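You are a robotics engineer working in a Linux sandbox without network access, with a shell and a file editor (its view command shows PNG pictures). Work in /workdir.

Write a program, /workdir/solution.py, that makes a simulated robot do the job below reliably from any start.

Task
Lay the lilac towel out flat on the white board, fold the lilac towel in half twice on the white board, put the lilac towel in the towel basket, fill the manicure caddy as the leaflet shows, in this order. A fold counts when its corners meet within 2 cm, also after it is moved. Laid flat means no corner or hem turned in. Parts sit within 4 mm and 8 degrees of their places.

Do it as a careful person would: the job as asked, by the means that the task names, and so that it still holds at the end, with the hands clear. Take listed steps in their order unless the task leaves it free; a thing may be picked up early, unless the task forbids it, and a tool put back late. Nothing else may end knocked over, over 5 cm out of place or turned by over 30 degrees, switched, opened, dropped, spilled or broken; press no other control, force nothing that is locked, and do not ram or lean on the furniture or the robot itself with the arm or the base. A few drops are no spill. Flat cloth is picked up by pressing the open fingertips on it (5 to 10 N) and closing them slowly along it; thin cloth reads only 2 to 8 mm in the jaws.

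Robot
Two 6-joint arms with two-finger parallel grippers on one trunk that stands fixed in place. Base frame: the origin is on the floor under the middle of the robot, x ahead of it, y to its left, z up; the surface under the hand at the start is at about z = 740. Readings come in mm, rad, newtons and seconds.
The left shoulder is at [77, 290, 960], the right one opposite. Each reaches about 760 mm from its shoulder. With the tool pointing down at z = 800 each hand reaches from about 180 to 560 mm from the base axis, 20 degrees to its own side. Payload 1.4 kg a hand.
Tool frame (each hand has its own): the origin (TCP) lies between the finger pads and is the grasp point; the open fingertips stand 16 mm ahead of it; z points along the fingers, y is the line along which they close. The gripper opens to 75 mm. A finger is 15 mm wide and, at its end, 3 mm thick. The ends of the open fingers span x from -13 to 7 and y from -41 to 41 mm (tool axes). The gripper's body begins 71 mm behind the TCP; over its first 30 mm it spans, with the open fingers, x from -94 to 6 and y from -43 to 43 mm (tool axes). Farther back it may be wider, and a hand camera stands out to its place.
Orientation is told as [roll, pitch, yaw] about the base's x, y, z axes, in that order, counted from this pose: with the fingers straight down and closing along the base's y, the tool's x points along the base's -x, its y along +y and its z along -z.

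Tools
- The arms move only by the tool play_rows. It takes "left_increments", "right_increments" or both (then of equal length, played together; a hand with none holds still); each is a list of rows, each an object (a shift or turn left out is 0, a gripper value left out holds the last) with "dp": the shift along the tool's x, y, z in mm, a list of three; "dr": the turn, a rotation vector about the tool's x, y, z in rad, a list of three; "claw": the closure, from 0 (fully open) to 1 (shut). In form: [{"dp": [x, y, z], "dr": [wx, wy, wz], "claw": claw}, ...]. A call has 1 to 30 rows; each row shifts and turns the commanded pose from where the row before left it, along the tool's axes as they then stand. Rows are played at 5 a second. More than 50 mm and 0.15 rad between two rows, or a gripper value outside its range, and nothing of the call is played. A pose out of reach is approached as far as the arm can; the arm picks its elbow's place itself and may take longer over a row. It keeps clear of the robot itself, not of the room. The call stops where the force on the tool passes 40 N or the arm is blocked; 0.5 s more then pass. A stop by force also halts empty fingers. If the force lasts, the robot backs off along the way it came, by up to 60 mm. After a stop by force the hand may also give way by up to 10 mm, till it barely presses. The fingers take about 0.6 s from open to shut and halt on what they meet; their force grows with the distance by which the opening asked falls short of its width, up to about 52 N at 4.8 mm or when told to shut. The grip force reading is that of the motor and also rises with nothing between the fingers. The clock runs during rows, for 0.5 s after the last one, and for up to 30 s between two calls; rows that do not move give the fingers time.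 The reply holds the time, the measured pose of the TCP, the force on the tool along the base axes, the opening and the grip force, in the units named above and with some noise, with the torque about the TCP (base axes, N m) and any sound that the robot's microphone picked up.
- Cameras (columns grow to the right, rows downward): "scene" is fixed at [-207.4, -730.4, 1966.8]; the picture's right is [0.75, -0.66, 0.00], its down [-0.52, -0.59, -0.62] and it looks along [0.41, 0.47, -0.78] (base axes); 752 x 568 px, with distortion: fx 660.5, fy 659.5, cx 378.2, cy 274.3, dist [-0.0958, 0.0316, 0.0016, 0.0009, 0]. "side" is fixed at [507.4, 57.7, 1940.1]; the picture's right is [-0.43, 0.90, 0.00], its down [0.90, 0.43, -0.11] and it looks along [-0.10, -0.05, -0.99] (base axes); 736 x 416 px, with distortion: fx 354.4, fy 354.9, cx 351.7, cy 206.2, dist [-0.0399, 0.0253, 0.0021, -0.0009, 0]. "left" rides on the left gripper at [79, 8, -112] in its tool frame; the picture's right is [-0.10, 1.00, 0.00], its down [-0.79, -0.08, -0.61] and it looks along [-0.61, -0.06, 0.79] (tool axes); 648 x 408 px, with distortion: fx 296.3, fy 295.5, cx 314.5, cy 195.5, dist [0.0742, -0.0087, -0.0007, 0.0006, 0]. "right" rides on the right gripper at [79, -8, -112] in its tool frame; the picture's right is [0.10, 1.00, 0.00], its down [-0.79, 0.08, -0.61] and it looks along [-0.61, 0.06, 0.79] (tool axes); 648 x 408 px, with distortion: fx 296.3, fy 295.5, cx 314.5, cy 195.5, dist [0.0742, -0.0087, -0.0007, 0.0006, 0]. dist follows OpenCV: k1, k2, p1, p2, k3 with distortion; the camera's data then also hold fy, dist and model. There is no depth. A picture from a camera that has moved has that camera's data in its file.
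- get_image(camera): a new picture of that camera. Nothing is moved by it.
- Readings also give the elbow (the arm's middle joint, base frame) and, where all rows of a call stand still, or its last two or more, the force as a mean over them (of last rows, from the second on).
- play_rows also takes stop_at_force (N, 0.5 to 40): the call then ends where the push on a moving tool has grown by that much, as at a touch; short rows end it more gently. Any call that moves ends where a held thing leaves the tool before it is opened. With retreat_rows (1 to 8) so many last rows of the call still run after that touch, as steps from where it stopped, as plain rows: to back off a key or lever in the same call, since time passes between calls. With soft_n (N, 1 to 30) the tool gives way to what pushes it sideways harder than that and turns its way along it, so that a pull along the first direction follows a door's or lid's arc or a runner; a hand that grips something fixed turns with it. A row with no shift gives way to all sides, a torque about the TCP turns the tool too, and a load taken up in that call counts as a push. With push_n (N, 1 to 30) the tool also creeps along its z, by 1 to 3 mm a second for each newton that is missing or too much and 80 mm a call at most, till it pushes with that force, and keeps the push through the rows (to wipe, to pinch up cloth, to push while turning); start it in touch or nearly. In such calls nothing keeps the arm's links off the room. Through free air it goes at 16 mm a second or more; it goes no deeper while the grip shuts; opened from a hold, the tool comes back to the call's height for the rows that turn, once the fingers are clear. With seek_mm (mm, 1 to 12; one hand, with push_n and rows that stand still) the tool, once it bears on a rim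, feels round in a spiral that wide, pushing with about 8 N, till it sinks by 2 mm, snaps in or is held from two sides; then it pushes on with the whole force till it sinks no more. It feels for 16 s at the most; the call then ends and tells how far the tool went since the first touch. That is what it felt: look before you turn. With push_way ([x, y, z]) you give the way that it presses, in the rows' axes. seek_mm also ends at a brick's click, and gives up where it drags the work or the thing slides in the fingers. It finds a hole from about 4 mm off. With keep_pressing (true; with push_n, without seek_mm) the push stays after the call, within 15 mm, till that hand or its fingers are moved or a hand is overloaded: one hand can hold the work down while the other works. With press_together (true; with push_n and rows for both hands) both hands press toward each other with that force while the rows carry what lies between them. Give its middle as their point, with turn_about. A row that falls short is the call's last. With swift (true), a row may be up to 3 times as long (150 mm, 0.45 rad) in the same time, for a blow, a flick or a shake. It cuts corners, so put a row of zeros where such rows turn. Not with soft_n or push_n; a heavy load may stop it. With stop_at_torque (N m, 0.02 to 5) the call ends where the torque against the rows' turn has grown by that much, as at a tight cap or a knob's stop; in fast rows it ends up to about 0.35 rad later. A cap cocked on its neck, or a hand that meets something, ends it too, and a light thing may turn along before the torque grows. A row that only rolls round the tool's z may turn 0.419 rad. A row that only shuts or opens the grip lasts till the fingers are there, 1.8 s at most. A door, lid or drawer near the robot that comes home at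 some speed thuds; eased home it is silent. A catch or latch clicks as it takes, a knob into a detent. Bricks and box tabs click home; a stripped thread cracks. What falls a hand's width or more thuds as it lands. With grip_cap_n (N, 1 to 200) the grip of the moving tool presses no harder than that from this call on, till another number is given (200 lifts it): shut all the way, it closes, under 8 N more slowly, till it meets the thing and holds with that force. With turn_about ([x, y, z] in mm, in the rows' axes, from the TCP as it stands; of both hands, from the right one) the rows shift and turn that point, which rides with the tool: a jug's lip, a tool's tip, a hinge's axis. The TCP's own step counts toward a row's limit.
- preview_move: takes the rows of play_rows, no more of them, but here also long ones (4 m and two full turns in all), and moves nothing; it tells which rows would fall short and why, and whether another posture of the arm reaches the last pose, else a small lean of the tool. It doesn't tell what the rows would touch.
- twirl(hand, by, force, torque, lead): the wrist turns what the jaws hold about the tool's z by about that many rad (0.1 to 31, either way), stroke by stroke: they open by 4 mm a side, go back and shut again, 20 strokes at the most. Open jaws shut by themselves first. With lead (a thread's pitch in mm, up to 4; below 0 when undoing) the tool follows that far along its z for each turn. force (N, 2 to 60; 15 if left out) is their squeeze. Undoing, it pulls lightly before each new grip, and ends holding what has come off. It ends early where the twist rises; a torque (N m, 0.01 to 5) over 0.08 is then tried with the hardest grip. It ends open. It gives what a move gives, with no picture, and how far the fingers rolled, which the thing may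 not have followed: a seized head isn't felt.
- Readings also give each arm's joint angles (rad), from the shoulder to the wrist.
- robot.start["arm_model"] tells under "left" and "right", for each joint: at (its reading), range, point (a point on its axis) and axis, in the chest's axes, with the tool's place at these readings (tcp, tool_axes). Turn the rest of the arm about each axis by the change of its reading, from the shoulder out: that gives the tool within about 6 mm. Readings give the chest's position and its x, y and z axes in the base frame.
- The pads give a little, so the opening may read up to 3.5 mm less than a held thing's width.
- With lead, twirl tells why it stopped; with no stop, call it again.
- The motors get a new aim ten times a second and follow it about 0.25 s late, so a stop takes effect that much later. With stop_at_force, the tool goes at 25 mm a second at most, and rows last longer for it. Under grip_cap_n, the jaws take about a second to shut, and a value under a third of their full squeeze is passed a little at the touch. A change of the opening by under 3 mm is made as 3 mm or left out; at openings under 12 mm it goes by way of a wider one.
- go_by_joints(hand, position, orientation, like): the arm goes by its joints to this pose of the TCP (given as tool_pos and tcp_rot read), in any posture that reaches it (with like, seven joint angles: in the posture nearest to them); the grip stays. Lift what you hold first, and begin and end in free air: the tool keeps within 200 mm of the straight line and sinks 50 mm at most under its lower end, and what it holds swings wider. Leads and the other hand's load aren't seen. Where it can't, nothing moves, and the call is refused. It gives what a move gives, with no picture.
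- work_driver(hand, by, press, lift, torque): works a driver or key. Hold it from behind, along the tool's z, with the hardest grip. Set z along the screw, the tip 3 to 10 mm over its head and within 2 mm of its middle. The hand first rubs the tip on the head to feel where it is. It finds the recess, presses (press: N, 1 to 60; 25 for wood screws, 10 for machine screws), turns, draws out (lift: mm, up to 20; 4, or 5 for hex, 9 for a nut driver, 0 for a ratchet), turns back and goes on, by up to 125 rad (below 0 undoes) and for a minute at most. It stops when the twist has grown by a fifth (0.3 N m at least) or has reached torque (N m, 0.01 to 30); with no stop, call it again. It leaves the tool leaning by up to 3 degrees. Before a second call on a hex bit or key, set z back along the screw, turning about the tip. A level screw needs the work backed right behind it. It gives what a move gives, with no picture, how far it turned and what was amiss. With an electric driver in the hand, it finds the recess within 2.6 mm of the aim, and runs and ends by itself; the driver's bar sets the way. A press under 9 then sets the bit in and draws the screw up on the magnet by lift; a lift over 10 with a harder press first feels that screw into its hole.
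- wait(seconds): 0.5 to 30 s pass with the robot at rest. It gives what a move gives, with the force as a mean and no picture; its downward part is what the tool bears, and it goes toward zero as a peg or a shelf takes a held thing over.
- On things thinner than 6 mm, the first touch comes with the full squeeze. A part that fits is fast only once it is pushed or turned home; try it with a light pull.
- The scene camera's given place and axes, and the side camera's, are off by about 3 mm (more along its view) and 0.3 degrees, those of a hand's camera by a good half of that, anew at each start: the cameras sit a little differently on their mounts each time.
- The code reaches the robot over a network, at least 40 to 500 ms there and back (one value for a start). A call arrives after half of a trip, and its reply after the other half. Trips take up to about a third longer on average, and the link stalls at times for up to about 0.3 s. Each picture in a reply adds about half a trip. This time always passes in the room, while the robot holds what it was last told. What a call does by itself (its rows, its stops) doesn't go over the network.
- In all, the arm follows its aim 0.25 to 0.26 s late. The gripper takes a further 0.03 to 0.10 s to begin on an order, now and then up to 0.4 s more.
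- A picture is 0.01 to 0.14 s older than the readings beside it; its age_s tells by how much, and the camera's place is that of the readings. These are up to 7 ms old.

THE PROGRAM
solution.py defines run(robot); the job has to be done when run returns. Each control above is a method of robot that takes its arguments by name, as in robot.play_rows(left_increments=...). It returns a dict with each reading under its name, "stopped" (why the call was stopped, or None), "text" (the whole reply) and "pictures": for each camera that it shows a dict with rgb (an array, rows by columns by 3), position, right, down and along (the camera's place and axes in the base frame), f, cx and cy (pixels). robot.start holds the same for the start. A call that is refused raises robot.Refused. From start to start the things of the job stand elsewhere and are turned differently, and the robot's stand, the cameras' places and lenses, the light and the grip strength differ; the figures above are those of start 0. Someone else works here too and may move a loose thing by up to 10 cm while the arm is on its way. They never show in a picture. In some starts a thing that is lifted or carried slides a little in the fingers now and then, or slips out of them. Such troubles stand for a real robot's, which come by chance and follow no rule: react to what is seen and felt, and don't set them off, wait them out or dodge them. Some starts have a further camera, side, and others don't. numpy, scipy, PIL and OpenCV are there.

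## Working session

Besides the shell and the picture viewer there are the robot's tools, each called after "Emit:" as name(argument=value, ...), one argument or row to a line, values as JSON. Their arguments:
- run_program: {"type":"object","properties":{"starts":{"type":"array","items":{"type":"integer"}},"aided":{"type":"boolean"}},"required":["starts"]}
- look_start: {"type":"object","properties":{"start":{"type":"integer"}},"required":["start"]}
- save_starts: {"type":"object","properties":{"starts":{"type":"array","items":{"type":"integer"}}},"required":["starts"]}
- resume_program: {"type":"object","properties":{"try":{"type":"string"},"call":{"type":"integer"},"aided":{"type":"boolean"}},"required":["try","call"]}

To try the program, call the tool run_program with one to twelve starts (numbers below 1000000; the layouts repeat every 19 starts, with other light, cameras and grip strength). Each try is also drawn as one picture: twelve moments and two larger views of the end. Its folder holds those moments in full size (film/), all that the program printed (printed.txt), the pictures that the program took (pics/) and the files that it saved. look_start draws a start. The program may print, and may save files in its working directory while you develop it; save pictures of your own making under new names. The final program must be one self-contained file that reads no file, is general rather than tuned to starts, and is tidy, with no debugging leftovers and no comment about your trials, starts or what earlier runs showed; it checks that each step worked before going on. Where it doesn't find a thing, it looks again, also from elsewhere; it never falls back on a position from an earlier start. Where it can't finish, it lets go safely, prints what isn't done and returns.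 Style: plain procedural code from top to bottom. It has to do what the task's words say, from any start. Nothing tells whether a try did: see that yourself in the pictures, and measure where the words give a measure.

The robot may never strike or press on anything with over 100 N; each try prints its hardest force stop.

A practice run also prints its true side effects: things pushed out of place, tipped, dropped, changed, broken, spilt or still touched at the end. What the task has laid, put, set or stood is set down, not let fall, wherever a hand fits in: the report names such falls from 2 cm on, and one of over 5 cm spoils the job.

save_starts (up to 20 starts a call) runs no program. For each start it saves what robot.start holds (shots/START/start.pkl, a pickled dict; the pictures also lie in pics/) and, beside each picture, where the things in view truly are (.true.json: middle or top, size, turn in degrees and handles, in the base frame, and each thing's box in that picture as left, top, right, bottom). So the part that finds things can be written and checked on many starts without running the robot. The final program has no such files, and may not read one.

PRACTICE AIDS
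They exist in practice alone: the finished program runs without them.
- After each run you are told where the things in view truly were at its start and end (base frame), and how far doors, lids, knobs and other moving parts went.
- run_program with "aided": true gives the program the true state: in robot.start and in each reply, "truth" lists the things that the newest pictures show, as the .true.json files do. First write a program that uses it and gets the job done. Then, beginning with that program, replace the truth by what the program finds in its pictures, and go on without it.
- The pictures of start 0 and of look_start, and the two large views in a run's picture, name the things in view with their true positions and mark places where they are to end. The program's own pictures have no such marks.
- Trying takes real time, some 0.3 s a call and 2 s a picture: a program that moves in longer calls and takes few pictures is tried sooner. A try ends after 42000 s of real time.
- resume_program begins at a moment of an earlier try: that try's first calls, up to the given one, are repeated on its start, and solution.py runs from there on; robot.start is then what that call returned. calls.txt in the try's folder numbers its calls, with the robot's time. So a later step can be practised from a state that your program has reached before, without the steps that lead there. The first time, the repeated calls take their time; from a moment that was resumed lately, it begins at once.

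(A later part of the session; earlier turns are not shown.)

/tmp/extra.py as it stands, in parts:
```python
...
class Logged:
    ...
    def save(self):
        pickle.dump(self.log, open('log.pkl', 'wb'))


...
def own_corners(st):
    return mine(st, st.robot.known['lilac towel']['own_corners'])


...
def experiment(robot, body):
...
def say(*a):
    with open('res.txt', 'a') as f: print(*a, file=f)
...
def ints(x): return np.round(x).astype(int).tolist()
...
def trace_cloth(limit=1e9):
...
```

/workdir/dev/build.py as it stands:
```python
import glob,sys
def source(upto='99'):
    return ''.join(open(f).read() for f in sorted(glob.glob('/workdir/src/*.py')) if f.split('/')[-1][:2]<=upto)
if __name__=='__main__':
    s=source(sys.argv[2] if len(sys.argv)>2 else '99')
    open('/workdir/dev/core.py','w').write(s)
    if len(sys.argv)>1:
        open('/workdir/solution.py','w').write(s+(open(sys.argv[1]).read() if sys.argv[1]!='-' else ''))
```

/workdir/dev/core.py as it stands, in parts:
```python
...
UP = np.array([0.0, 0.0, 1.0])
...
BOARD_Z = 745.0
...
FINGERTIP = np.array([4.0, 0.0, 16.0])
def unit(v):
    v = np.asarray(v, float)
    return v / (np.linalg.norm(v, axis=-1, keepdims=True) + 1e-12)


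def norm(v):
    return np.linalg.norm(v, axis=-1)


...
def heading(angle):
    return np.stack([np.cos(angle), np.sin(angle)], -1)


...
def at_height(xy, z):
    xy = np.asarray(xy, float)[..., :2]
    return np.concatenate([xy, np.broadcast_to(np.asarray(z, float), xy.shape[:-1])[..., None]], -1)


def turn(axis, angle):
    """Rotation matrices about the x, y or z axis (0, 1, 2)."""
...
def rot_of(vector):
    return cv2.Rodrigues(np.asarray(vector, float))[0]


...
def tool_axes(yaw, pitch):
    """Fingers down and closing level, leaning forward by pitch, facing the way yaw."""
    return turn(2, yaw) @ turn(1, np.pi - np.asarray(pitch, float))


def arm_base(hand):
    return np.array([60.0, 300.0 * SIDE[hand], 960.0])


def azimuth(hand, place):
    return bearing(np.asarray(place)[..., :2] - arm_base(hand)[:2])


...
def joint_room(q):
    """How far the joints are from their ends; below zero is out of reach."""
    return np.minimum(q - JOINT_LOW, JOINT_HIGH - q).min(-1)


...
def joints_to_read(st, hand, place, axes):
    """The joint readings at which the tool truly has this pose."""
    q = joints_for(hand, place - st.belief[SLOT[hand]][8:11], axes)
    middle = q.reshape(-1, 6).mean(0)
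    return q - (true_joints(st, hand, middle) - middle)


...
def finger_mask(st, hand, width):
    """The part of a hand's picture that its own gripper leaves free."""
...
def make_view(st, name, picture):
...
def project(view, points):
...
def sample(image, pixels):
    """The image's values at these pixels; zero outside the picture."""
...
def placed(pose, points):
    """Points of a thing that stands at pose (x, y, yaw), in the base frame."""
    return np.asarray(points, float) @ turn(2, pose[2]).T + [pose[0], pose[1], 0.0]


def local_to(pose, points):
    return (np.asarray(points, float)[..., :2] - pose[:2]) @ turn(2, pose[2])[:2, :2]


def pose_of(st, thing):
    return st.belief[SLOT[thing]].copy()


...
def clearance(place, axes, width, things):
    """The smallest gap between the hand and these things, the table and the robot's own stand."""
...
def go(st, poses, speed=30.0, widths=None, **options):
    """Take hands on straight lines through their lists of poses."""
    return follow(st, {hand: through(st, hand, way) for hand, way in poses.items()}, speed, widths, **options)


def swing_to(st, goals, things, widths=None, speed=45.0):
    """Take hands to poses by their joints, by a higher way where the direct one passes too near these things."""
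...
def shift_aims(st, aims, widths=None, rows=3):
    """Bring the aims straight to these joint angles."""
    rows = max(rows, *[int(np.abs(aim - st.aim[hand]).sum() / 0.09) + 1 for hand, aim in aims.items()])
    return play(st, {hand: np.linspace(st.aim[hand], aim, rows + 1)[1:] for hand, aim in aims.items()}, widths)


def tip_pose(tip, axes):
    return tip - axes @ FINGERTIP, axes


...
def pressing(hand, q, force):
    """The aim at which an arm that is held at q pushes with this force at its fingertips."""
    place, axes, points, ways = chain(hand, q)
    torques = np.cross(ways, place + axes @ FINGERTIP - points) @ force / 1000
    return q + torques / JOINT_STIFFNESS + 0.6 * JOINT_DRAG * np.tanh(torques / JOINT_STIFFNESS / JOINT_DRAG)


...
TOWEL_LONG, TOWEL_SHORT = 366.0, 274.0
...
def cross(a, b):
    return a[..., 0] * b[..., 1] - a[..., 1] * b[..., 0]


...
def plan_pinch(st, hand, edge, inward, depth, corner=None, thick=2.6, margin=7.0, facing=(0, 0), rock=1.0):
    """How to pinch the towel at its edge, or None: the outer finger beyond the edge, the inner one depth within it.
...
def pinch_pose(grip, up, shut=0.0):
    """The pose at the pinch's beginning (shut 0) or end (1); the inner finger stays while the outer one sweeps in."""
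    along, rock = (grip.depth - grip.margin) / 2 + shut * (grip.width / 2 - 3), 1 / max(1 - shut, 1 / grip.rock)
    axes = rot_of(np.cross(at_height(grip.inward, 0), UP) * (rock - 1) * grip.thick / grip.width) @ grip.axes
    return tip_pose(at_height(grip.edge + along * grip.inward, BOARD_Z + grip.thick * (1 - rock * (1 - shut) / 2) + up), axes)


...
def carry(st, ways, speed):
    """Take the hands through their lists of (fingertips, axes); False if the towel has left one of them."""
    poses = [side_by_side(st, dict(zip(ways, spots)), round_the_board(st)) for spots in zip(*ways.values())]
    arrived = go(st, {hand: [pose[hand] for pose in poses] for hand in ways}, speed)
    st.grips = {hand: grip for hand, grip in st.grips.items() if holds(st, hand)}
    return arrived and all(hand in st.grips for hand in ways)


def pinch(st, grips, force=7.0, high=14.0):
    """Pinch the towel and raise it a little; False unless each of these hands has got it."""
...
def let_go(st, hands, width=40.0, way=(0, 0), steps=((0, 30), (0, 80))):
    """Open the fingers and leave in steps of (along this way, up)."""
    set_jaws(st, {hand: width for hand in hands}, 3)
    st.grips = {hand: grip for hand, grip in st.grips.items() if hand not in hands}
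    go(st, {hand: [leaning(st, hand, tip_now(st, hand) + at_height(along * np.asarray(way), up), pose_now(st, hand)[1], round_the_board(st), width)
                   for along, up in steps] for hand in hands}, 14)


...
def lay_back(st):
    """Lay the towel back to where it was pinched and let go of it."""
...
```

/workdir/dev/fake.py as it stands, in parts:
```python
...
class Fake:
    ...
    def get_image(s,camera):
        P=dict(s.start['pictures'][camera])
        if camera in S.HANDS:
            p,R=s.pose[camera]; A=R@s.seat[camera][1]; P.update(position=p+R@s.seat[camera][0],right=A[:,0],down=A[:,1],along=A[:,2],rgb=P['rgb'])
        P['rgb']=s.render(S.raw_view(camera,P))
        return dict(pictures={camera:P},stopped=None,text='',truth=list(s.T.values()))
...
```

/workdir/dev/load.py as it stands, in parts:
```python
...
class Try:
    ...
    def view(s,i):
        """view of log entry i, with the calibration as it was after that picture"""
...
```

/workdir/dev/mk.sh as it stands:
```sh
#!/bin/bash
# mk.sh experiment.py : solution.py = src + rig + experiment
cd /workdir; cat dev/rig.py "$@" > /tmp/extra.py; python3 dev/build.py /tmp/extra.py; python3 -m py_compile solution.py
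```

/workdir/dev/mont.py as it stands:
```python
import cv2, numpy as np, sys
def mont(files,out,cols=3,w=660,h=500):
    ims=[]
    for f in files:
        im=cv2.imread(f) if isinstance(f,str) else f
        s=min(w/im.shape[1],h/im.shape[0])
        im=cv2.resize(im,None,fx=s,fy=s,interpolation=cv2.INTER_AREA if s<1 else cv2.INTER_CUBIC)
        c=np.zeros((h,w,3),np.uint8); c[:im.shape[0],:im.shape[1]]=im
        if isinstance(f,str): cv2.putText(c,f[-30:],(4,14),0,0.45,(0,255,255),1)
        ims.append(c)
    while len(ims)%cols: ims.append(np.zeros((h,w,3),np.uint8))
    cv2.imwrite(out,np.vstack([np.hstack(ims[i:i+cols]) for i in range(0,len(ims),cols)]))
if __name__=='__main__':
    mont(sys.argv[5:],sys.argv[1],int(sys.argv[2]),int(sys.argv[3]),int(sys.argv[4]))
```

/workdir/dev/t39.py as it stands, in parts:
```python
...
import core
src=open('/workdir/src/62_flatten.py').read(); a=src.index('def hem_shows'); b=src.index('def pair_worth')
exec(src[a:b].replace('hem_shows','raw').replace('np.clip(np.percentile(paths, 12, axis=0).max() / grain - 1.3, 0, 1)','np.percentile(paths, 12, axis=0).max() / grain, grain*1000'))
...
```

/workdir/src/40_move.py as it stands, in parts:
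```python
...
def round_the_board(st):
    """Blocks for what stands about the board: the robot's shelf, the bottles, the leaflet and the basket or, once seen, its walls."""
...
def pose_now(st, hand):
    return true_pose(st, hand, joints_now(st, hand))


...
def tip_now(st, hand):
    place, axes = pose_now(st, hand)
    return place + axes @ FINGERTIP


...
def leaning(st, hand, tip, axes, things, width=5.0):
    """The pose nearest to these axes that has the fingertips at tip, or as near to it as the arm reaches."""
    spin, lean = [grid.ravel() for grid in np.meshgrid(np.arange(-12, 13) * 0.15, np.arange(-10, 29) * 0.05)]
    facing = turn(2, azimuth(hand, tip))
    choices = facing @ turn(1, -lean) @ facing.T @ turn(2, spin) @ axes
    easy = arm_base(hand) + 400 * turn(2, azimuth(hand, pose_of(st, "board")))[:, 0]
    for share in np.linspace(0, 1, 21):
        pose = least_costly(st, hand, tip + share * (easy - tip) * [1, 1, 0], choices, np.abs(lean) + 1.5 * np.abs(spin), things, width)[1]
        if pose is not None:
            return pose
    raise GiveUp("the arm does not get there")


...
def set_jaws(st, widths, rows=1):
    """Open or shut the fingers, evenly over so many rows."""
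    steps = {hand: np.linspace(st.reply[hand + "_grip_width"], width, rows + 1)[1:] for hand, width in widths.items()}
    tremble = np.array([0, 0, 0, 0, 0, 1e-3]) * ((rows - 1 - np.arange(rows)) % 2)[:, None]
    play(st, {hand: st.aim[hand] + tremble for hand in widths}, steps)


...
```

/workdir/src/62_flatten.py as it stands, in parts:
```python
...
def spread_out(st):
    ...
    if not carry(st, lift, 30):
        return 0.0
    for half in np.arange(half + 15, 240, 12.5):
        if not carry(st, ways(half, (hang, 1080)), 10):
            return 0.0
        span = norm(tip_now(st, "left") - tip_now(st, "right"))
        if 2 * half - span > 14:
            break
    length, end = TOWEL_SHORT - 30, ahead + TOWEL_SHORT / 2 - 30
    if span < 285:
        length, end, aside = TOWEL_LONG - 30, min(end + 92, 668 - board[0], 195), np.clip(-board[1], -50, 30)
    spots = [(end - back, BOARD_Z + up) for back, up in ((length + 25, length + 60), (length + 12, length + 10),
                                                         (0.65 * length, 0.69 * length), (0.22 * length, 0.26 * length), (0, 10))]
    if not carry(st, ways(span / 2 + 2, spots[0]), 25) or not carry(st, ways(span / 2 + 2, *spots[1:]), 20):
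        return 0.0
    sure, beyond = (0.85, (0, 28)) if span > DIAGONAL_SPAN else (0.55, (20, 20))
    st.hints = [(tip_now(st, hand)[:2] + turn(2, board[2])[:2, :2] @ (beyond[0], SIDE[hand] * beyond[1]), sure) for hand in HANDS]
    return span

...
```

```bash
cd /workdir; python3 - <<'E'
import re
p='src/40_move.py'; s=open(p).read()
old='''    facing = turn(2, azimuth(hand, tip))
    choices = facing @ turn(1, -lean) @ facing.T @ turn(2, spin) @ axes
    easy = arm_base(hand) + 400 * turn(2, azimuth(hand, pose_of(st, "board")))[:, 0]
    for share in np.linspace(0, 1, 21):
'''
new='''    facing = turn(2, azimuth(hand, tip))
    easy = arm_base(hand) + 400 * turn(2, azimuth(hand, pose_of(st, "board")))[:, 0]
    for share in np.linspace(0, 1, 21):
        choices = facing @ turn(1, -lean) @ facing.T @ turn(2, spin) @ rot_of(min(4 * share, 1) * np.cross(UP, axes[:, 2])) @ axes
'''
assert old in s; s=s.replace(old,new); open(p,'w').write(s)
p='src/62_flatten.py'; s=open(p).read()
old="length, end = TOWEL_SHORT - 30, ahead + TOWEL_SHORT / 2 - 30"
assert old in s; s=s.replace(old,"length, end = TOWEL_SHORT - 30, ahead + TOWEL_SHORT / 2 - 40").replace("min(end + 92, 668","min(end + 102, 668"); open(p,'w').write(s)
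E
python3 dev/build.py; cd dev; python3 - <<'E'
from load import *
R=rot_of([0.5,0.2,0])@tool_axes(0.3,0.0); print(R[:,2]*100,(rot_of(np.cross(UP,R[:,2]))@R)[:,2]*100)
T=Try('/workdir/runs/017_start130'); st=T.st; l=T.L[81]; st.belief=l['belief']; st.seen_at=l['seen_at']; st.reply=l['r']
ax=pose_now(st,'left')[1]
for p in ([330,84,1000],[420,95,910],[520,105,810],[580,110,755]):
    pl,a=leaning(st,'left',np.array(p,float),ax,round_the_board(st)); print(p,pl+a@FINGERTIP,np.round(a[:,2],2).tolist())
E
cat > e11.py <<'E'
import json
trace_cloth()
BASE = dict(depth=50., thick=14., lean=0.65, inset=50., force=10., margin=9., keep=1., rel=22., drag=0., wide=45., out=20., up=6., rows=3, high=80.)
def about_mean(st):
    c = own_corners(st); l = local_to(pose_of(st, 'board'), c); return l - l.mean(0), c[:, 2] - BOARD_Z
def spread(l): return int(round(norm(l[:, None] - l[None]).max()))
def phase(st, tag, grip, order):
    tip, R = tip_now(st, 'right'), pose_now(st, 'right')[1]; inw = at_height(grip.inward, 0); F = np.array([inw, np.cross(inw, UP), UP])
    say('   ', tag, 'z%d lean%.2f w%.0f' % (tip[2] - 745, R[:, 2] @ inw, st.reply['right_grip_width']), ' '.join(str(ints(F @ (p - tip))).replace(' ', '') for p in own_corners(st)[order]))
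def trial(st, P, order):
    b = pose_of(st, 'board'); l = local_to(b, own_corners(st)); before = about_mean(st)
    corner = placed(b, [l[:, 0].max() + 1, l[:, 1].min() - 2, 0])[:2]; inward, end = heading(b[2] + np.pi / 2), -heading(b[2])
    width = P['depth'] + P['margin']
    grip = plan_pinch(st, 'right', corner + P['inset'] * end, inward, P['depth'], None, P['thick'], P['margin'], rock=P['lean'] * width / P['thick'])
    n0 = len(st.robot.log)
    if not pinch(st, {'right': grip}, P['force'], 35.0): say('TRIAL failed pinch', P); lay_back(st); return
    phase(st, 'up  ', grip, order)
    length, way = 186 - grip.depth + 10, at_height(inward, 0)
    axes = rot_of(np.cross(way, UP) * P['keep'] * (grip.rock - 1) * grip.thick / grip.width) @ grip.axes
    carry(st, {'right': [(grip.tip + ahead * way + up * UP, axes) for ahead, up in ((0.3 * length, 0.7 * length), (0.7 * length, length + P['high']))]}, 16)
    last = at_height(grip.tip, BOARD_Z + P['rel']); drag = P['drag']
    spots = [(last + ahead * way + up * UP, axes) for ahead, up in ((length + drag, length + 70), (length + drag, length - 5),
                                                                  (0.65 * length + 0.6 * drag, 0.7 * length), (0.2 * length, 0.3 * length), (4, 14), (0, 0))]
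    carry(st, {'right': spots}, 12)
    phase(st, 'laid', grip, order)
    set_jaws(st, {'right': P['wide']}, P['rows'])
    phase(st, 'open', grip, order)
    let_go(st, ['right'], P['wide'], -inward, ((P['out'], P['up']), (P['out'] + 6, 30), (P['out'] + 6, 70)))
    after = about_mean(st)
    say('TRIAL', {k: v for k, v in P.items() if BASE[k] != v}, '#%d' % n0, spread(before[0]), '->', spread(after[0]), 'was', ints(before[0][order]), 'd', ints((after[0] - before[0])[order]), 'z', ints(after[1][order]))
    st.robot.save()
def body(st):
    lines = open('/workdir/dev/queue.txt').read().split('\n'); open('/workdir/dev/queue.txt', 'w').write('\n'.join(lines[1:]))
    order = np.argsort(about_mean(st)[1])
    for P in eval(lines[0]):
        trial(st, {**BASE, **P}, order)
        if spread(about_mean(st)[0]) > 32: break
def run(robot): experiment(robot, body)
E
cd ..; sh dev/mk.sh dev/e11.py; echo "[{},{},{}]" > dev/queue.txt; sed -n 100,104p runs/017_start118/calls.txt | cut -c1-150
```

```text
[-19.   47.6 -85.8] [  -1.     2.4 -100. ]
[330, 84, 1000] [ 330.   84. 1000.] [-0.17, -0.61, -0.77]
[420, 95, 910] [420.  95. 910.] [-0.07, -0.63, -0.77]
[520, 105, 810] [520. 105. 810.] [0.04, -0.59, -0.8]
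[580, 110, 755] [569.7 107.1 755. ] [0.32, 0.06, -0.95]
100 236.5 s play_rows
101 239.6 s play_rows
102 239.9 s get_image
103 243.8 s play_rows
104 244.1 s get_image
```

Emit:
resume_program(
  try="017_start118",
  call=101,
  aided=true,
)

```text
start 118: the program ran to its end; ended at 275 s after 13 calls; force stops 0; side effects: none; picture: runs/018_start118/film.png
truly, at the start (base frame, mm): lilac towel middle [429.0, 81.0, 763.0], its own corners [[354.0, 160.0, 748.0], [344.0, 32.0, 748.0], [505.0, 41.0, 748.0], [441.0, 168.0, 748.0]], 31% lying open; white board top [387.0, 80.0, 744.0], turned -89.0 degrees; towel basket top [334.0, -305.0, 745.0], turned -86.0 degrees; manicure caddy middle [436.0, 485.0, 753.0], turned 89.0 degrees; base coat bottle middle [243.0, 426.0, 780.0], turned -90.0 degrees; red lacquer bottle middle [229.0, 583.0, 776.0], turned -81.0 degrees; plum lacquer bottle middle [243.0, 369.0, 780.0], turned -90.0 degrees; top coat bottle middle [269.0, 516.0, 780.0], turned 107.0 degrees; remover bottle middle [314.0, 380.0, 789.0], turned -90.0 degrees; cuticle oil bottle middle [314.0, 530.0, 785.0], turned -90.0 degrees; hand cream pot middle [327.0, 445.0, 771.0], turned 149.0 degrees; white board middle [387.0, 80.0, 742.0], turned -89.0 degrees; bottle tray middle [280.0, 455.0, 744.0], turned -90.0 degrees; towel basket middle [334.0, -305.0, 762.0], turned -86.0 degrees
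truly, at the end (base frame, mm): lilac towel middle [452.0, -12.0, 760.0], its own corners [[508.0, -101.0, 771.0], [505.0, -63.0, 753.0], [507.0, -100.0, 748.0], [503.0, -105.0, 751.0]], 26% lying open; white board top [387.0, 80.0, 744.0], turned -89.0 degrees; towel basket top [334.0, -305.0, 745.0], turned -86.0 degrees; manicure caddy middle [436.0, 485.0, 753.0], turned 89.0 degrees; base coat bottle middle [243.0, 426.0, 780.0], turned -90.0 degrees; red lacquer bottle middle [229.0, 583.0, 776.0], turned -81.0 degrees; plum lacquer bottle middle [243.0, 369.0, 780.0], turned -90.0 degrees; top coat bottle middle [269.0, 516.0, 780.0], turned 107.0 degrees; remover bottle middle [314.0, 380.0, 789.0], turned -90.0 degrees; cuticle oil bottle middle [314.0, 530.0, 785.0], turned -90.0 degrees; hand cream pot middle [327.0, 445.0, 771.0], turned 149.0 degrees; white board middle [387.0, 80.0, 742.0], turned -89.0 degrees; towel basket middle [334.0, -305.0, 762.0], turned -86.0 degrees; bottle tray middle [280.0, 455.0, 744.0], turned -90.0 degrees
```

```bash
cd /workdir; d=$(ls -d runs/018*); echo $d; sed 's/, /,/g' $d/res.txt | grep -v "^pinch" | cut -c1-190
```

```text
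runs/018_start118
resumed from /workdir/runs/017_start118 101 239.6 239.6
    up   z29 lean0.24 w11 [-22,34,-3] [-22,34,3] [-18,41,11] [-7,44,41]
    laid z22 lean0.60 w10 [4,37,-17] [-18,34,-6] [-18,40,4] [-21,43,36]
    open z19 lean0.60 w45 [5,40,-11] [-26,43,-12] [-30,41,0] [-28,45,26]
TRIAL {} #0 11 -> 42 was [[4,2],[1,-2],[-3,-6],[-2,5]] d [[-4,27],[0,-6],[0,-7],[5,-14]] z [8,3,6,26]
```

```bash
cd /workdir; python3 - <<'E'
p='dev/e11.py'; s=open(p).read()
s=s.replace("def phase(st, tag, grip, order):\n","def phase(st, tag, grip, order):\n    snap(st, tag)\n")
s=s.replace("def trial(",'''SHOTS = []
def snap(st, tag):
    if SPY:
        v = make_view(st, 'left', st.robot.get_image(camera='left')['pictures']['left']); c = np.int32(project(v, SPY[0]))
        im = np.pad(v.rgb, ((200, 200), (200, 200), (0, 0)))[c[1] + 100:c[1] + 300, c[0] + 100:c[0] + 300, ::-1]
        up = project(v, SPY[0] + 10 * UP) - project(v, SPY[0])
        im = cv2.warpAffine(np.ascontiguousarray(im), cv2.getRotationMatrix2D((100, 100), np.degrees(np.arctan2(up[0], -up[1])), 1), (200, 200))
        im = cv2.resize(im[35:165, 15:185], None, fx=2, fy=2, interpolation=cv2.INTER_CUBIC); cv2.putText(im, tag, (3, 16), 0, 0.6, (0, 0, 200), 1)
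        SHOTS.append(im); n = -len(SHOTS) % 4; a = SHOTS + [0 * im] * n
        cv2.imwrite('spy.png', np.vstack([np.hstack(a[i:i + 4]) for i in range(0, len(a), 4)]))
SPY = []
def spy_pose(st, target):
    random = np.random.default_rng(0); own = st.camera['left']; count = 200000
    camera = target + unit(np.c_[np.ones(count), random.uniform(-0.1, 0.9, count), random.uniform(0.2, 1.5, count)]) * random.uniform(150, 260, (count, 1))
    axes = tool_axes(azimuth('left', camera), random.uniform(-0.8, 0.9, count)) @ turn(0, random.normal(0, 0.5, count)) @ turn(2, random.uniform(-1.9, 1.9, count))
    place = camera - axes @ own.place; q = joints_to_read(st, 'left', place, axes)
    fit = (joint_room(q) > 0.05) & (place[:, 2] > 790) & (place[:, 1] > target[1] + 40); fit[fit] = clearance(place[fit], axes[fit], 0.0, round_the_board(st)) > 15
    place, axes, camera = place[fit], axes[fit], camera[fit]
    local = ((target - place)[:, None] @ axes)[:, 0]; margin = cv2.erode(finger_mask(st, 'left', 0.0), np.ones((100, 100), np.uint8), borderValue=0)
    score = 5 * sample(margin, project(own, local[:, None]))[:, 0] * ((local - own.place) @ own.axes[:, 2] > 50) + 2 * unit(camera - target)[:, 0] - norm(camera - target) / 500
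    k = score.argmax(); say('spy', ints(camera[k] - target), ints(place[k] - target), score[k]); return place[k], axes[k]
_play = play
def play(st, aims, widths=None, **o):
    if SPY and widths and np.ndim(widths.get('right', 0)) and len(widths['right']) == 8:
        snap(st, 'down')
        for a, b in ((0, 3), (3, 5), (5, 8)):
            r = _play(st, {'right': aims['right'][a:b]}, {'right': widths['right'][a:b]}); snap(st, 'shut %d' % b)
            say('    shut z%d lean%.2f w%.0f' % (tip_now(st, 'right')[2] - 745, pose_now(st, 'right')[1][1, 2], st.reply['right_grip_width']))
        return r
    return _play(st, aims, widths, **o)
_park = park
def park(st, hands): _park(st, [h for h in hands if not (SPY and h == 'left')])
def trial(''')
s=s.replace("    width = P['depth'] + P['margin']\n","""    width = P['depth'] + P['margin']
    if P['spy'] and not SPY:
        SPY.append(at_height(corner + 35 * inward + 10 * end, 775)); swing_to(st, {'left': spy_pose(st, SPY[0])}, round_the_board(st), {'left': 0.0})
""").replace("high=80.)","high=80., spy=0)").replace("    after = about_mean(st)\n","    after = about_mean(st); snap(st, 'end')\n")
open(p,'w').write(s)
E
sh dev/mk.sh dev/e11.py; echo "[{'spy':1,'keep':0.}]" > dev/queue.txt; cd dev; python3 - <<'E'
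from load import *
T=Try('/workdir/runs/017_start118'); st=T.st; v=T.view(101); st.robot=None
src=open('e11.py').read(); say=print; ints=lambda x:np.round(x).astype(int).tolist()
exec(src[src.index('def spy_pose'):src.index('_play = play')])
spy_pose(st,np.array([510,-65,775.]))
E
```

```text
Traceback (most recent call last):
  File "<stdin>", line 5, in <module>
  File "<string>", line 9, in spy_pose
  File "/workdir/dev/core.py", line 270, in sample
    values = cv2.remap(image.astype(np.float32), grid[..., 0], grid[..., 1], cv2.INTER_LINEAR)
cv2.error: OpenCV(4.12.0) /io/opencv/modules/imgproc/src/imgwarp.cpp:1703: error: (-215:Assertion failed) !_map1.empty() in function 'remap'
```

```bash
cd /workdir; sed -i 's/unit(np.c_\[np.ones(count), random.uniform(-0.1, 0.9, count), random.uniform(0.2, 1.5, count)\]) \* random.uniform(150, 260/unit(np.c_[random.uniform(-0.2, 1.0, count), random.uniform(-0.1, 1.0, count), random.uniform(0.2, 1.2, count)]) * random.uniform(150, 300/' dev/e11.py; cd dev; python3 - <<'E'
from load import *
T=Try('/workdir/runs/017_start118'); st=T.st; v=T.view(101); st.robot=None
src=open('e11.py').read(); say=print; ints=lambda x:np.round(x).astype(int).tolist()
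exec(src[src.index('def spy_pose'):src.index('_play = play')])
spy_pose(st,np.array([510,-65,775.]))
E
```

```text
spy [32, 112, 119] [-40, 52, 17] 5.046012483247106
```

```bash
cd /workdir; python3 - <<'E'
p='dev/e11.py'; s=open(p).read()
s=s.replace("    carry(st, {'right': spots}, 12)\n","    phase(st, 'hang', grip, order)\n    carry(st, {'right': spots[:-2]}, 14)\n    phase(st, 'low ', grip, order)\n    carry(st, {'right': spots[-2:]}, 12)\n")
s=s.replace("keep=1.","keep=0.")
open(p,'w').write(s)
E
sh dev/mk.sh dev/e11.py; printf "%s\n" "[{'rel':40.}]*2" "[{'rel':40.,'depth':60.,'inset':60.}]*2" "[{'rel':34.,'depth':45.,'inset':60.,'lean':0.45,'thick':13.}]*2" > dev/queue.txt
cat > dev/res.sh <<'E'
#!/bin/sh
for r in "$@"; do echo "== $r"; sed 's/, /,/g; s/^ *//' /workdir/runs/${r}_start*/res.txt | tr -d "'" | grep -v "^pinch\|^resumed" | cut -c1-170; done; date
E
```

```text
(no output)
```

Emit:
resume_program(
  try="017_start118",
  call=101,
  aided=true,
)

```text
start 118: the program ran to its end; ended at 281 s after 14 calls; force stops 0; side effects: none; picture: runs/019_start118/film.png
truly, at the start (base frame, mm): lilac towel middle [429.0, 81.0, 763.0], its own corners [[354.0, 160.0, 748.0], [344.0, 32.0, 748.0], [505.0, 41.0, 748.0], [441.0, 168.0, 748.0]], 31% lying open; white board top [387.0, 80.0, 744.0], turned -89.0 degrees; towel basket top [334.0, -305.0, 745.0], turned -86.0 degrees; manicure caddy middle [436.0, 485.0, 753.0], turned 89.0 degrees; base coat bottle middle [243.0, 426.0, 780.0], turned -90.0 degrees; red lacquer bottle middle [229.0, 583.0, 776.0], turned -81.0 degrees; plum lacquer bottle middle [243.0, 369.0, 780.0], turned -90.0 degrees; top coat bottle middle [269.0, 516.0, 780.0], turned 107.0 degrees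; remover bottle middle [314.0, 380.0, 789.0], turned -90.0 degrees; cuticle oil bottle middle [314.0, 530.0, 785.0], turned -90.0 degrees; hand cream pot middle [327.0, 445.0, 771.0], turned 149.0 degrees; white board middle [387.0, 80.0, 742.0], turned -89.0 degrees; bottle tray middle [280.0, 455.0, 744.0], turned -90.0 degrees; towel basket middle [334.0, -305.0, 762.0], turned -86.0 degrees
truly, at the end (base frame, mm): lilac towel middle [452.0, -26.0, 760.0], its own corners [[514.0, -99.0, 768.0], [497.0, -126.0, 748.0], [506.0, -115.0, 759.0], [509.0, -108.0, 763.0]], 26% lying open; white board top [387.0, 80.0, 744.0], turned -89.0 degrees; towel basket top [334.0, -305.0, 745.0], turned -86.0 degrees; manicure caddy middle [436.0, 485.0, 753.0], turned 89.0 degrees; base coat bottle middle [243.0, 426.0, 780.0], turned -90.0 degrees; red lacquer bottle middle [229.0, 583.0, 776.0], turned -81.0 degrees; plum lacquer bottle middle [243.0, 369.0, 780.0], turned -90.0 degrees; top coat bottle middle [269.0, 516.0, 780.0], turned 107.0 degrees; remover bottle middle [314.0, 380.0, 789.0], turned -90.0 degrees; cuticle oil bottle middle [314.0, 530.0, 785.0], turned -90.0 degrees; hand cream pot middle [327.0, 445.0, 771.0], turned 149.0 degrees; white board middle [387.0, 80.0, 742.0], turned -89.0 degrees; towel basket middle [334.0, -305.0, 762.0], turned -86.0 degrees; bottle tray middle [280.0, 455.0, 744.0], turned -90.0 degrees
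```

Emit:
resume_program(
  try="017_start118",
  call=101,
  aided=true,
)

```text
start 118: the program ran to its end; ended at 276 s after 14 calls; force stops 0; side effects: none; picture: runs/020_start118/film.png
truly, at the start (base frame, mm): lilac towel middle [429.0, 81.0, 763.0], its own corners [[354.0, 160.0, 748.0], [344.0, 32.0, 748.0], [505.0, 41.0, 748.0], [441.0, 168.0, 748.0]], 31% lying open; white board top [387.0, 80.0, 744.0], turned -89.0 degrees; towel basket top [334.0, -305.0, 745.0], turned -86.0 degrees; manicure caddy middle [436.0, 485.0, 753.0], turned 89.0 degrees; base coat bottle middle [243.0, 426.0, 780.0], turned -90.0 degrees; red lacquer bottle middle [229.0, 583.0, 776.0], turned -81.0 degrees; plum lacquer bottle middle [243.0, 369.0, 780.0], turned -90.0 degrees; top coat bottle middle [269.0, 516.0, 780.0], turned 107.0 degrees; remover bottle middle [314.0, 380.0, 789.0], turned -90.0 degrees; cuticle oil bottle middle [314.0, 530.0, 785.0], turned -90.0 degrees; hand cream pot middle [327.0, 445.0, 771.0], turned 149.0 degrees; white board middle [387.0, 80.0, 742.0], turned -89.0 degrees; bottle tray middle [280.0, 455.0, 744.0], turned -90.0 degrees; towel basket middle [334.0, -305.0, 762.0], turned -86.0 degrees
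truly, at the end (base frame, mm): lilac towel middle [451.0, -28.0, 759.0], its own corners [[507.0, -102.0, 765.0], [511.0, -136.0, 748.0], [512.0, -103.0, 754.0], [503.0, -112.0, 760.0]], 28% lying open; white board top [387.0, 80.0, 744.0], turned -89.0 degrees; towel basket top [334.0, -305.0, 745.0], turned -86.0 degrees; manicure caddy middle [436.0, 485.0, 753.0], turned 89.0 degrees; base coat bottle middle [243.0, 426.0, 780.0], turned -90.0 degrees; red lacquer bottle middle [229.0, 583.0, 776.0], turned -81.0 degrees; plum lacquer bottle middle [243.0, 369.0, 780.0], turned -90.0 degrees; top coat bottle middle [269.0, 516.0, 780.0], turned 107.0 degrees; remover bottle middle [314.0, 380.0, 789.0], turned -90.0 degrees; cuticle oil bottle middle [314.0, 530.0, 785.0], turned -90.0 degrees; hand cream pot middle [327.0, 445.0, 771.0], turned 149.0 degrees; white board middle [387.0, 80.0, 742.0], turned -89.0 degrees; bottle tray middle [280.0, 455.0, 744.0], turned -90.0 degrees; towel basket middle [334.0, -305.0, 762.0], turned -86.0 degrees
```

Emit:
resume_program(
  try="017_start118",
  call=101,
  aided=true,
)

```text
start 118: the program ran to its end; ended at 279 s after 13 calls; force stops 0; side effects: none; picture: runs/021_start118/film.png
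truly, at the start (base frame, mm): lilac towel middle [429.0, 81.0, 763.0], its own corners [[354.0, 160.0, 748.0], [344.0, 32.0, 748.0], [505.0, 41.0, 748.0], [441.0, 168.0, 748.0]], 31% lying open; white board top [387.0, 80.0, 744.0], turned -89.0 degrees; towel basket top [334.0, -305.0, 745.0], turned -86.0 degrees; manicure caddy middle [436.0, 485.0, 753.0], turned 89.0 degrees; base coat bottle middle [243.0, 426.0, 780.0], turned -90.0 degrees; red lacquer bottle middle [229.0, 583.0, 776.0], turned -81.0 degrees; plum lacquer bottle middle [243.0, 369.0, 780.0], turned -90.0 degrees; top coat bottle middle [269.0, 516.0, 780.0], turned 107.0 degrees; remover bottle middle [314.0, 380.0, 789.0], turned -90.0 degrees; cuticle oil bottle middle [314.0, 530.0, 785.0], turned -90.0 degrees; hand cream pot middle [327.0, 445.0, 771.0], turned 149.0 degrees; white board middle [387.0, 80.0, 742.0], turned -89.0 degrees; bottle tray middle [280.0, 455.0, 744.0], turned -90.0 degrees; towel basket middle [334.0, -305.0, 762.0], turned -86.0 degrees
truly, at the end (base frame, mm): lilac towel middle [451.0, -21.0, 759.0], its own corners [[510.0, -106.0, 766.0], [499.0, -111.0, 748.0], [499.0, -125.0, 752.0], [504.0, -115.0, 759.0]], 26% lying open; white board top [387.0, 80.0, 744.0], turned -89.0 degrees; towel basket top [334.0, -305.0, 745.0], turned -86.0 degrees; manicure caddy middle [436.0, 485.0, 753.0], turned 89.0 degrees; base coat bottle middle [243.0, 426.0, 780.0], turned -90.0 degrees; red lacquer bottle middle [229.0, 583.0, 776.0], turned -81.0 degrees; plum lacquer bottle middle [243.0, 369.0, 780.0], turned -90.0 degrees; top coat bottle middle [269.0, 516.0, 780.0], turned 107.0 degrees; remover bottle middle [314.0, 380.0, 789.0], turned -90.0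 degrees; cuticle oil bottle middle [314.0, 530.0, 785.0], turned -90.0 degrees; hand cream pot middle [327.0, 445.0, 771.0], turned 149.0 degrees; white board middle [387.0, 80.0, 742.0], turned -89.0 degrees; towel basket middle [334.0, -305.0, 762.0], turned -86.0 degrees; bottle tray middle [280.0, 455.0, 744.0], turned -90.0 degrees
```

```bash
sh /workdir/dev/res.sh 019 020 021
```

```text
== 019
up   z28 lean0.24 w10 [-27,32,2] [-8,36,13] [-19,33,12] [-8,43,41]
hang z223 lean0.36 w10 [-24,35,6] [-11,33,15] [-21,30,14] [-14,34,45]
low  z81 lean0.24 w10 [-23,33,3] [-6,35,11] [-16,32,10] [-6,40,40]
laid z41 lean0.24 w10 [-28,28,5] [-6,37,13] [-16,33,12] [-5,42,42]
open z38 lean0.23 w44 [-47,31,-10] [-36,41,-5] [-24,41,13] [-11,48,19]
TRIAL {rel: 40.0} #0 11 -> 32 was [[4,2],[1,-2],[-3,-6],[-2,5]] d [[-13,-16],[-2,-1],[5,10],[10,8]] z [3,14,18,23]
Traceback (most recent call last):
File "solution.py",line 2182,in experiment
body(st)
~~~~^^^^
File "solution.py",line 2350,in body
trial(st,{**BASE,**P},order)
~~~~~^^^^^^^^^^^^^^^^^^^^^^^^^^
File "solution.py",line 2327,in trial
if not pinch(st,{right: grip},P[force],35.0): say(TRIAL failed pinch,P); lay_back(st); return
~~~~~^^^^^^^^^^^^^^^^^^^^^^^^^^^^^^^^^^^^^^^
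File "solution.py",line 2205,in outer
try: r = inner(st,*a,**k)
~~~~~^^^^^^^^^^^^^
File "solution.py",line 992,in pinch
above = side_by_side(st,{hand: (at_height(grip.edge + grip.inward * grip.depth / 2,BOARD_Z + high + 60),grip.axes)
^^^^^^^^^
AttributeError: NoneType object has no attribute edge

== 020
up   z33 lean0.22 w12 [-14,60,2] [-16,56,14] [-18,52,20] [-15,49,46]
hang z209 lean0.32 w12 [-16,58,7] [-19,52,19] [-20,47,25] [-20,39,50]
low  z79 lean0.22 w12 [-11,58,-3] [-13,55,11] [-14,50,18] [-12,49,47]
laid z41 lean0.22 w12 [-12,59,-1] [-14,55,12] [-14,51,20] [-12,49,48]
open z38 lean0.21 w45 [-83,51,-35] [-32,48,14] [-27,46,26] [-12,44,49]
TRIAL {depth: 60.0,inset: 60.0,rel: 40.0} #0 11 -> 34 was [[4,2],[1,-2],[-3,-6],[-2,5]] d [[-1,-25],[2,12],[-3,7],[1,6]] z [3,9,15,20]
== 021
up   z31 lean0.25 w16 [-34,42,-13] [-25,51,4] [-19,51,15] [-4,52,42]
hang z232 lean0.38 w16 [-41,31,-6] [-25,49,6] [-21,48,20] [-9,43,47]
low  z79 lean0.24 w16 [-32,45,-11] [-22,52,2] [-17,51,15] [-3,51,41]
laid z33 lean0.24 w16 [-35,44,-9] [-23,51,4] [-17,51,15] [-3,51,41]
open z32 lean0.24 w45 [-44,42,-20] [-34,48,14] [-27,49,24] [-6,54,38]
TRIAL {depth: 45.0,thick: 13.0,lean: 0.45,inset: 60.0,rel: 34.0} #0 11 -> 22 was [[4,2],[1,-2],[-3,-6],[-2,5]] d [[-7,1],[-6,-9],[4,5],[10,3]] z [3,7,14,21]
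Traceback (most recent call last):
File "solution.py",line 2182,in experiment
body(st)
~~~~^^^^
File "solution.py",line 2350,in body
trial(st,{**BASE,**P},order)
~~~~~^^^^^^^^^^^^^^^^^^^^^^^^^^
File "solution.py",line 2327,in trial
if not pinch(st,{right: grip},P[force],35.0): say(TRIAL failed pinch,P); lay_back(st); return
~~~~~^^^^^^^^^^^^^^^^^^^^^^^^^^^^^^^^^^^^^^^
File "solution.py",line 2205,in outer
try: r = inner(st,*a,**k)
~~~~~^^^^^^^^^^^^^
File "solution.py",line 992,in pinch
above = side_by_side(st,{hand: (at_height(grip.edge + grip.inward * grip.depth / 2,BOARD_Z + high + 60),grip.axes)
^^^^^^^^^
AttributeError: NoneType object has no attribute edge

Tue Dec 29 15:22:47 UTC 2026
```

```bash
cd /workdir; python3 - <<'E'
p='dev/e11.py'; s=open(p).read()
a=s.index("SHOTS = []"); b=s.index("def trial(")
s=s[:a]+s[b:]
s=s.replace("    snap(st, tag)\n","").replace("; snap(st, 'end')","")
a=s.index("    if P['spy']"); b=s.index("    grip = plan_pinch"); s=s[:a]+s[b:]
s=s.replace("last = at_height(grip.tip, BOARD_Z + P['rel'])","last = at_height(grip.tip + way * (-100 - local_to(b, grip.tip)[1]), BOARD_Z + P['rel'])")
s=s.replace("    phase(st, 'hang', grip, order)\n    carry(st, {'right': spots[:-2]}, 14)\n    phase(st, 'low ', grip, order)\n    carry(st, {'right': spots[-2:]}, 12)\n","    carry(st, {'right': spots}, 13)\n")
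s=s.replace("(4, 14), (0, 0))]","(P['over'], 22), (0, 0))]").replace("spy=0","pin=0., over=4.")
s=s.replace("    set_jaws(st, {'right': P['wide']}, P['rows'])\n","""    if P['pin']:
        back = copy.copy(grip); back.edge = grip.edge + (tip_now(st, 'right') - grip.tip)[:2]; back.rock = 1.0
        pushes = [pressing('right', joints_to_read(st, 'right', *pinch_pose(back, 1, shut)), -P['pin'] * UP) for shut in np.linspace(1, 0, 9)]
        shift_aims(st, {'right': pushes[0]}); phase(st, 'pin ', grip, order)
        play(st, {'right': pushes[1:]}, {'right': np.linspace(st.reply['right_grip_width'], grip.width, 9)[1:]}); phase(st, 'open', grip, order)
        P = {**P}; st.grips = {}
        go(st, {'right': [tip_pose(tip_now(st, 'right') + up * UP - out * way, grip.axes) for out, up in ((0, 15), (P['out'], 25), (P['out'] + 6, 70))]}, 14)
    else:
        set_jaws(st, {'right': P['wide']}, P['rows'])
""").replace("    phase(st, 'open', grip, order)\n    let_go(","        phase(st, 'open', grip, order)\n        let_go(")
open(p,'w').write(s)
E
sed -n '/^def trial/,$p' dev/e11.py | tail -28; sh dev/mk.sh dev/e11.py; printf "%s\n" "[{'rel':18.,'pin':5.,'depth':45.,'thick':12.,'lean':0.45,'over':0.}]*3" "[{'rel':18.,'pin':5.,'depth':52.,'thick':14.,'lean':0.45,'over':0.,'inset':65.}]*3" > dev/queue.txt
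```

```text
    axes = rot_of(np.cross(way, UP) * P['keep'] * (grip.rock - 1) * grip.thick / grip.width) @ grip.axes
    carry(st, {'right': [(grip.tip + ahead * way + up * UP, axes) for ahead, up in ((0.3 * length, 0.7 * length), (0.7 * length, length + P['high']))]}, 16)
    last = at_height(grip.tip + way * (-100 - local_to(b, grip.tip)[1]), BOARD_Z + P['rel']); drag = P['drag']
    spots = [(last + ahead * way + up * UP, axes) for ahead, up in ((length + drag, length + 70), (length + drag, length - 5),
                                                                  (0.65 * length + 0.6 * drag, 0.7 * length), (0.2 * length, 0.3 * length), (P['over'], 22), (0, 0))]
    carry(st, {'right': spots}, 13)
    phase(st, 'laid', grip, order)
    if P['pin']:
        back = copy.copy(grip); back.edge = grip.edge + (tip_now(st, 'right') - grip.tip)[:2]; back.rock = 1.0
        pushes = [pressing('right', joints_to_read(st, 'right', *pinch_pose(back, 1, shut)), -P['pin'] * UP) for shut in np.linspace(1, 0, 9)]
        shift_aims(st, {'right': pushes[0]}); phase(st, 'pin ', grip, order)
        play(st, {'right': pushes[1:]}, {'right': np.linspace(st.reply['right_grip_width'], grip.width, 9)[1:]}); phase(st, 'open', grip, order)
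        P = {**P}; st.grips = {}
        go(st, {'right': [tip_pose(tip_now(st, 'right') + up * UP - out * way, grip.axes) for out, up in ((0, 15), (P['out'], 25), (P['out'] + 6, 70))]}, 14)
    else:
        set_jaws(st, {'right': P['wide']}, P['rows'])
        phase(st, 'open', grip, order)
        let_go(st, ['right'], P['wide'], -inward, ((P['out'], P['up']), (P['out'] + 6, 30), (P['out'] + 6, 70)))
    after = about_mean(st)
    say('TRIAL', {k: v for k, v in P.items() if BASE[k] != v}, '#%d' % n0, spread(before[0]), '->', spread(after[0]), 'was', ints(before[0][order]), 'd', ints((after[0] - before[0])[order]), 'z', ints(after[1][order]))
    st.robot.save()
def body(st):
    lines = open('/workdir/dev/queue.txt').read().split('\n'); open('/workdir/dev/queue.txt', 'w').write('\n'.join(lines[1:]))
    order = np.argsort(about_mean(st)[1])
    for P in eval(lines[0]):
        trial(st, {**BASE, **P}, order)
        if spread(about_mean(st)[0]) > 32: break
def run(robot): experiment(robot, body)
```

Emit:
resume_program(
  try="017_start118",
  call=101,
  aided=true,
)

```text
start 118: the program ran to its end; ended at 348 s after 40 calls; force stops 0; side effects: none; picture: runs/022_start118/film.png
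truly, at the start (base frame, mm): lilac towel middle [429.0, 81.0, 763.0], its own corners [[354.0, 160.0, 748.0], [344.0, 32.0, 748.0], [505.0, 41.0, 748.0], [441.0, 168.0, 748.0]], 31% lying open; white board top [387.0, 80.0, 744.0], turned -89.0 degrees; towel basket top [334.0, -305.0, 745.0], turned -86.0 degrees; manicure caddy middle [436.0, 485.0, 753.0], turned 89.0 degrees; base coat bottle middle [243.0, 426.0, 780.0], turned -90.0 degrees; red lacquer bottle middle [229.0, 583.0, 776.0], turned -81.0 degrees; plum lacquer bottle middle [243.0, 369.0, 780.0], turned -90.0 degrees; top coat bottle middle [269.0, 516.0, 780.0], turned 107.0 degrees; remover bottle middle [314.0, 380.0, 789.0], turned -90.0 degrees; cuticle oil bottle middle [314.0, 530.0, 785.0], turned -90.0 degrees; hand cream pot middle [327.0, 445.0, 771.0], turned 149.0 degrees; white board middle [387.0, 80.0, 742.0], turned -89.0 degrees; bottle tray middle [280.0, 455.0, 744.0], turned -90.0 degrees; towel basket middle [334.0, -305.0, 762.0], turned -86.0 degrees
truly, at the end (base frame, mm): lilac towel middle [454.0, 36.0, 760.0], its own corners [[529.0, -34.0, 770.0], [536.0, -24.0, 749.0], [534.0, -16.0, 758.0], [527.0, -30.0, 760.0]], 26% lying open; white board top [387.0, 80.0, 744.0], turned -89.0 degrees; towel basket top [334.0, -305.0, 745.0], turned -86.0 degrees; manicure caddy middle [436.0, 485.0, 753.0], turned 89.0 degrees; base coat bottle middle [243.0, 426.0, 780.0], turned -90.0 degrees; red lacquer bottle middle [229.0, 583.0, 776.0], turned -81.0 degrees; plum lacquer bottle middle [243.0, 369.0, 780.0], turned -90.0 degrees; top coat bottle middle [269.0, 516.0, 780.0], turned 107.0 degrees; remover bottle middle [314.0, 380.0, 789.0], turned -90.0 degrees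; cuticle oil bottle middle [314.0, 530.0, 785.0], turned -90.0 degrees; hand cream pot middle [327.0, 445.0, 771.0], turned 149.0 degrees; white board middle [387.0, 80.0, 742.0], turned -89.0 degrees; bottle tray middle [280.0, 455.0, 744.0], turned -90.0 degrees; towel basket middle [334.0, -305.0, 762.0], turned -86.0 degrees
```

Emit:
resume_program(
  try="017_start118",
  call=101,
  aided=true,
)

```text
start 118: the program ran to its end; ended at 310 s after 27 calls; force stops 0; side effects: none; picture: runs/023_start118/film.png
truly, at the start (base frame, mm): lilac towel middle [429.0, 81.0, 763.0], its own corners [[354.0, 160.0, 748.0], [344.0, 32.0, 748.0], [505.0, 41.0, 748.0], [441.0, 168.0, 748.0]], 31% lying open; white board top [387.0, 80.0, 744.0], turned -89.0 degrees; towel basket top [334.0, -305.0, 745.0], turned -86.0 degrees; manicure caddy middle [436.0, 485.0, 753.0], turned 89.0 degrees; base coat bottle middle [243.0, 426.0, 780.0], turned -90.0 degrees; red lacquer bottle middle [229.0, 583.0, 776.0], turned -81.0 degrees; plum lacquer bottle middle [243.0, 369.0, 780.0], turned -90.0 degrees; top coat bottle middle [269.0, 516.0, 780.0], turned 107.0 degrees; remover bottle middle [314.0, 380.0, 789.0], turned -90.0 degrees; cuticle oil bottle middle [314.0, 530.0, 785.0], turned -90.0 degrees; hand cream pot middle [327.0, 445.0, 771.0], turned 149.0 degrees; white board middle [387.0, 80.0, 742.0], turned -89.0 degrees; bottle tray middle [280.0, 455.0, 744.0], turned -90.0 degrees; towel basket middle [334.0, -305.0, 762.0], turned -86.0 degrees
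truly, at the end (base frame, mm): lilac towel middle [438.0, 38.0, 759.0], its own corners [[506.0, -28.0, 777.0], [477.0, -48.0, 748.0], [490.0, -57.0, 749.0], [492.0, -53.0, 756.0]], 25% lying open; white board top [387.0, 80.0, 744.0], turned -89.0 degrees; towel basket top [334.0, -305.0, 745.0], turned -86.0 degrees; manicure caddy middle [436.0, 485.0, 753.0], turned 89.0 degrees; base coat bottle middle [243.0, 426.0, 780.0], turned -90.0 degrees; red lacquer bottle middle [229.0, 583.0, 776.0], turned -81.0 degrees; plum lacquer bottle middle [243.0, 369.0, 780.0], turned -90.0 degrees; top coat bottle middle [269.0, 516.0, 780.0], turned 107.0 degrees; remover bottle middle [314.0, 380.0, 789.0], turned -90.0 degrees; cuticle oil bottle middle [314.0, 530.0, 785.0], turned -90.0 degrees; hand cream pot middle [327.0, 445.0, 771.0], turned 149.0 degrees; white board middle [387.0, 80.0, 742.0], turned -89.0 degrees; bottle tray middle [280.0, 455.0, 744.0], turned -90.0 degrees; towel basket middle [334.0, -305.0, 762.0], turned -86.0 degrees
```

```bash
sh /workdir/dev/res.sh 022 023
```

```text
== 022
up   z29 lean0.23 w8 [-14,49,6] [-10,47,14] [-7,42,24] [-1,50,27]
laid z23 lean0.24 w8 [-16,47,7] [-9,46,10] [-8,43,21] [2,49,31]
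pin  z10 lean0.21 w8 [-21,47,4] [-15,48,8] [-10,44,21] [0,53,27]
open z3 lean0.22 w54 [-1,52,0] [3,47,6] [2,51,14] [15,54,20]
TRIAL {depth: 45.0,thick: 12.0,lean: 0.45,rel: 18.0,pin: 5.0,over: 0.0} #0 11 -> 6 was [[4,2],[1,-2],[-3,-6],[-2,5]] d [[0,-3],[-3,5],[1,3],[2,-5]] z [3,10,15,23]
up   z37 lean0.24 w9 [-18,43,12] [-8,41,18] [-7,44,26] [-3,52,33]
laid z23 lean0.25 w9 [-21,39,11] [-6,41,17] [-4,44,25] [-1,51,33]
pin  z11 lean0.23 w9 [-24,37,16] [-7,43,17] [-7,46,25] [-4,53,34]
open z4 lean0.23 w54 [-9,52,5] [18,57,16] [13,53,22] [9,55,28]
TRIAL {depth: 45.0,thick: 12.0,lean: 0.45,rel: 18.0,pin: 5.0,over: 0.0} #13 6 -> 16 was [[3,-1],[-1,3],[-2,-3],[0,0]] d [[-1,-2],[4,6],[-2,2],[-2,-5]] z [5,18,20,27]
up   z34 lean0.24 w9 [-20,47,7] [-10,51,2] [-17,37,11] [-7,54,31]
laid z21 lean0.24 w9 [-20,44,4] [-6,46,-3] [-14,35,6] [-4,53,31]
pin  z11 lean0.22 w9 [-20,47,7] [-4,51,-1] [-13,41,10] [-6,56,32]
open z4 lean0.23 w54 [-1,56,-1] [22,58,8] [10,56,17] [6,56,25]
TRIAL {depth: 45.0,thick: 12.0,lean: 0.45,rel: 18.0,pin: 5.0,over: 0.0} #26 16 -> 19 was [[3,-3],[3,10],[-3,-1],[-2,-5]] d [[2,5],[0,0],[-1,-3],[0,-3]] z [4,13,15,25]
== 023
up   z31 lean0.23 w10 [-38,35,-11] [-21,59,4] [-24,52,14] [-9,56,43]
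laid z22 lean0.25 w8 [-39,33,-11] [-16,57,1] [-21,49,10] [-9,55,38]
pin  z15 lean0.22 w8 [-43,32,-4] [-17,59,2] [-23,52,11] [-10,59,38]
open z5 lean0.23 w61 [-21,43,-2] [-28,52,2] [-25,51,9] [-7,56,23]
TRIAL {depth: 52.0,lean: 0.45,inset: 65.0,rel: 18.0,pin: 5.0,over: 0.0} #0 11 -> 20 was [[4,2],[1,-2],[-3,-6],[-2,5]] d [[-11,-2],[0,-5],[2,1],[10,6]] z [3,6,14,27]
up   z34 lean0.24 w11 [-24,41,-9] [-29,53,1] [-30,54,17] [-6,62,45]
laid z23 lean0.25 w10 [-22,40,-8] [-27,52,2] [-30,51,16] [-6,60,46]
pin  z12 lean0.22 w10 [-25,42,-8] [-31,53,3] [-32,53,17] [-6,63,46]
open z5 lean0.24 w61 [-29,40,-2] [-37,52,-2] [-33,54,6] [34,59,56]
TRIAL {depth: 52.0,lean: 0.45,inset: 65.0,rel: 18.0,pin: 5.0,over: 0.0} #14 20 -> 35 was [[-8,0],[1,-7],[-1,-4],[7,12]] d [[-7,-1],[-3,-3],[1,-2],[8,7]] z [3,4,11,32]
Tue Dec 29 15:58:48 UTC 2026
```

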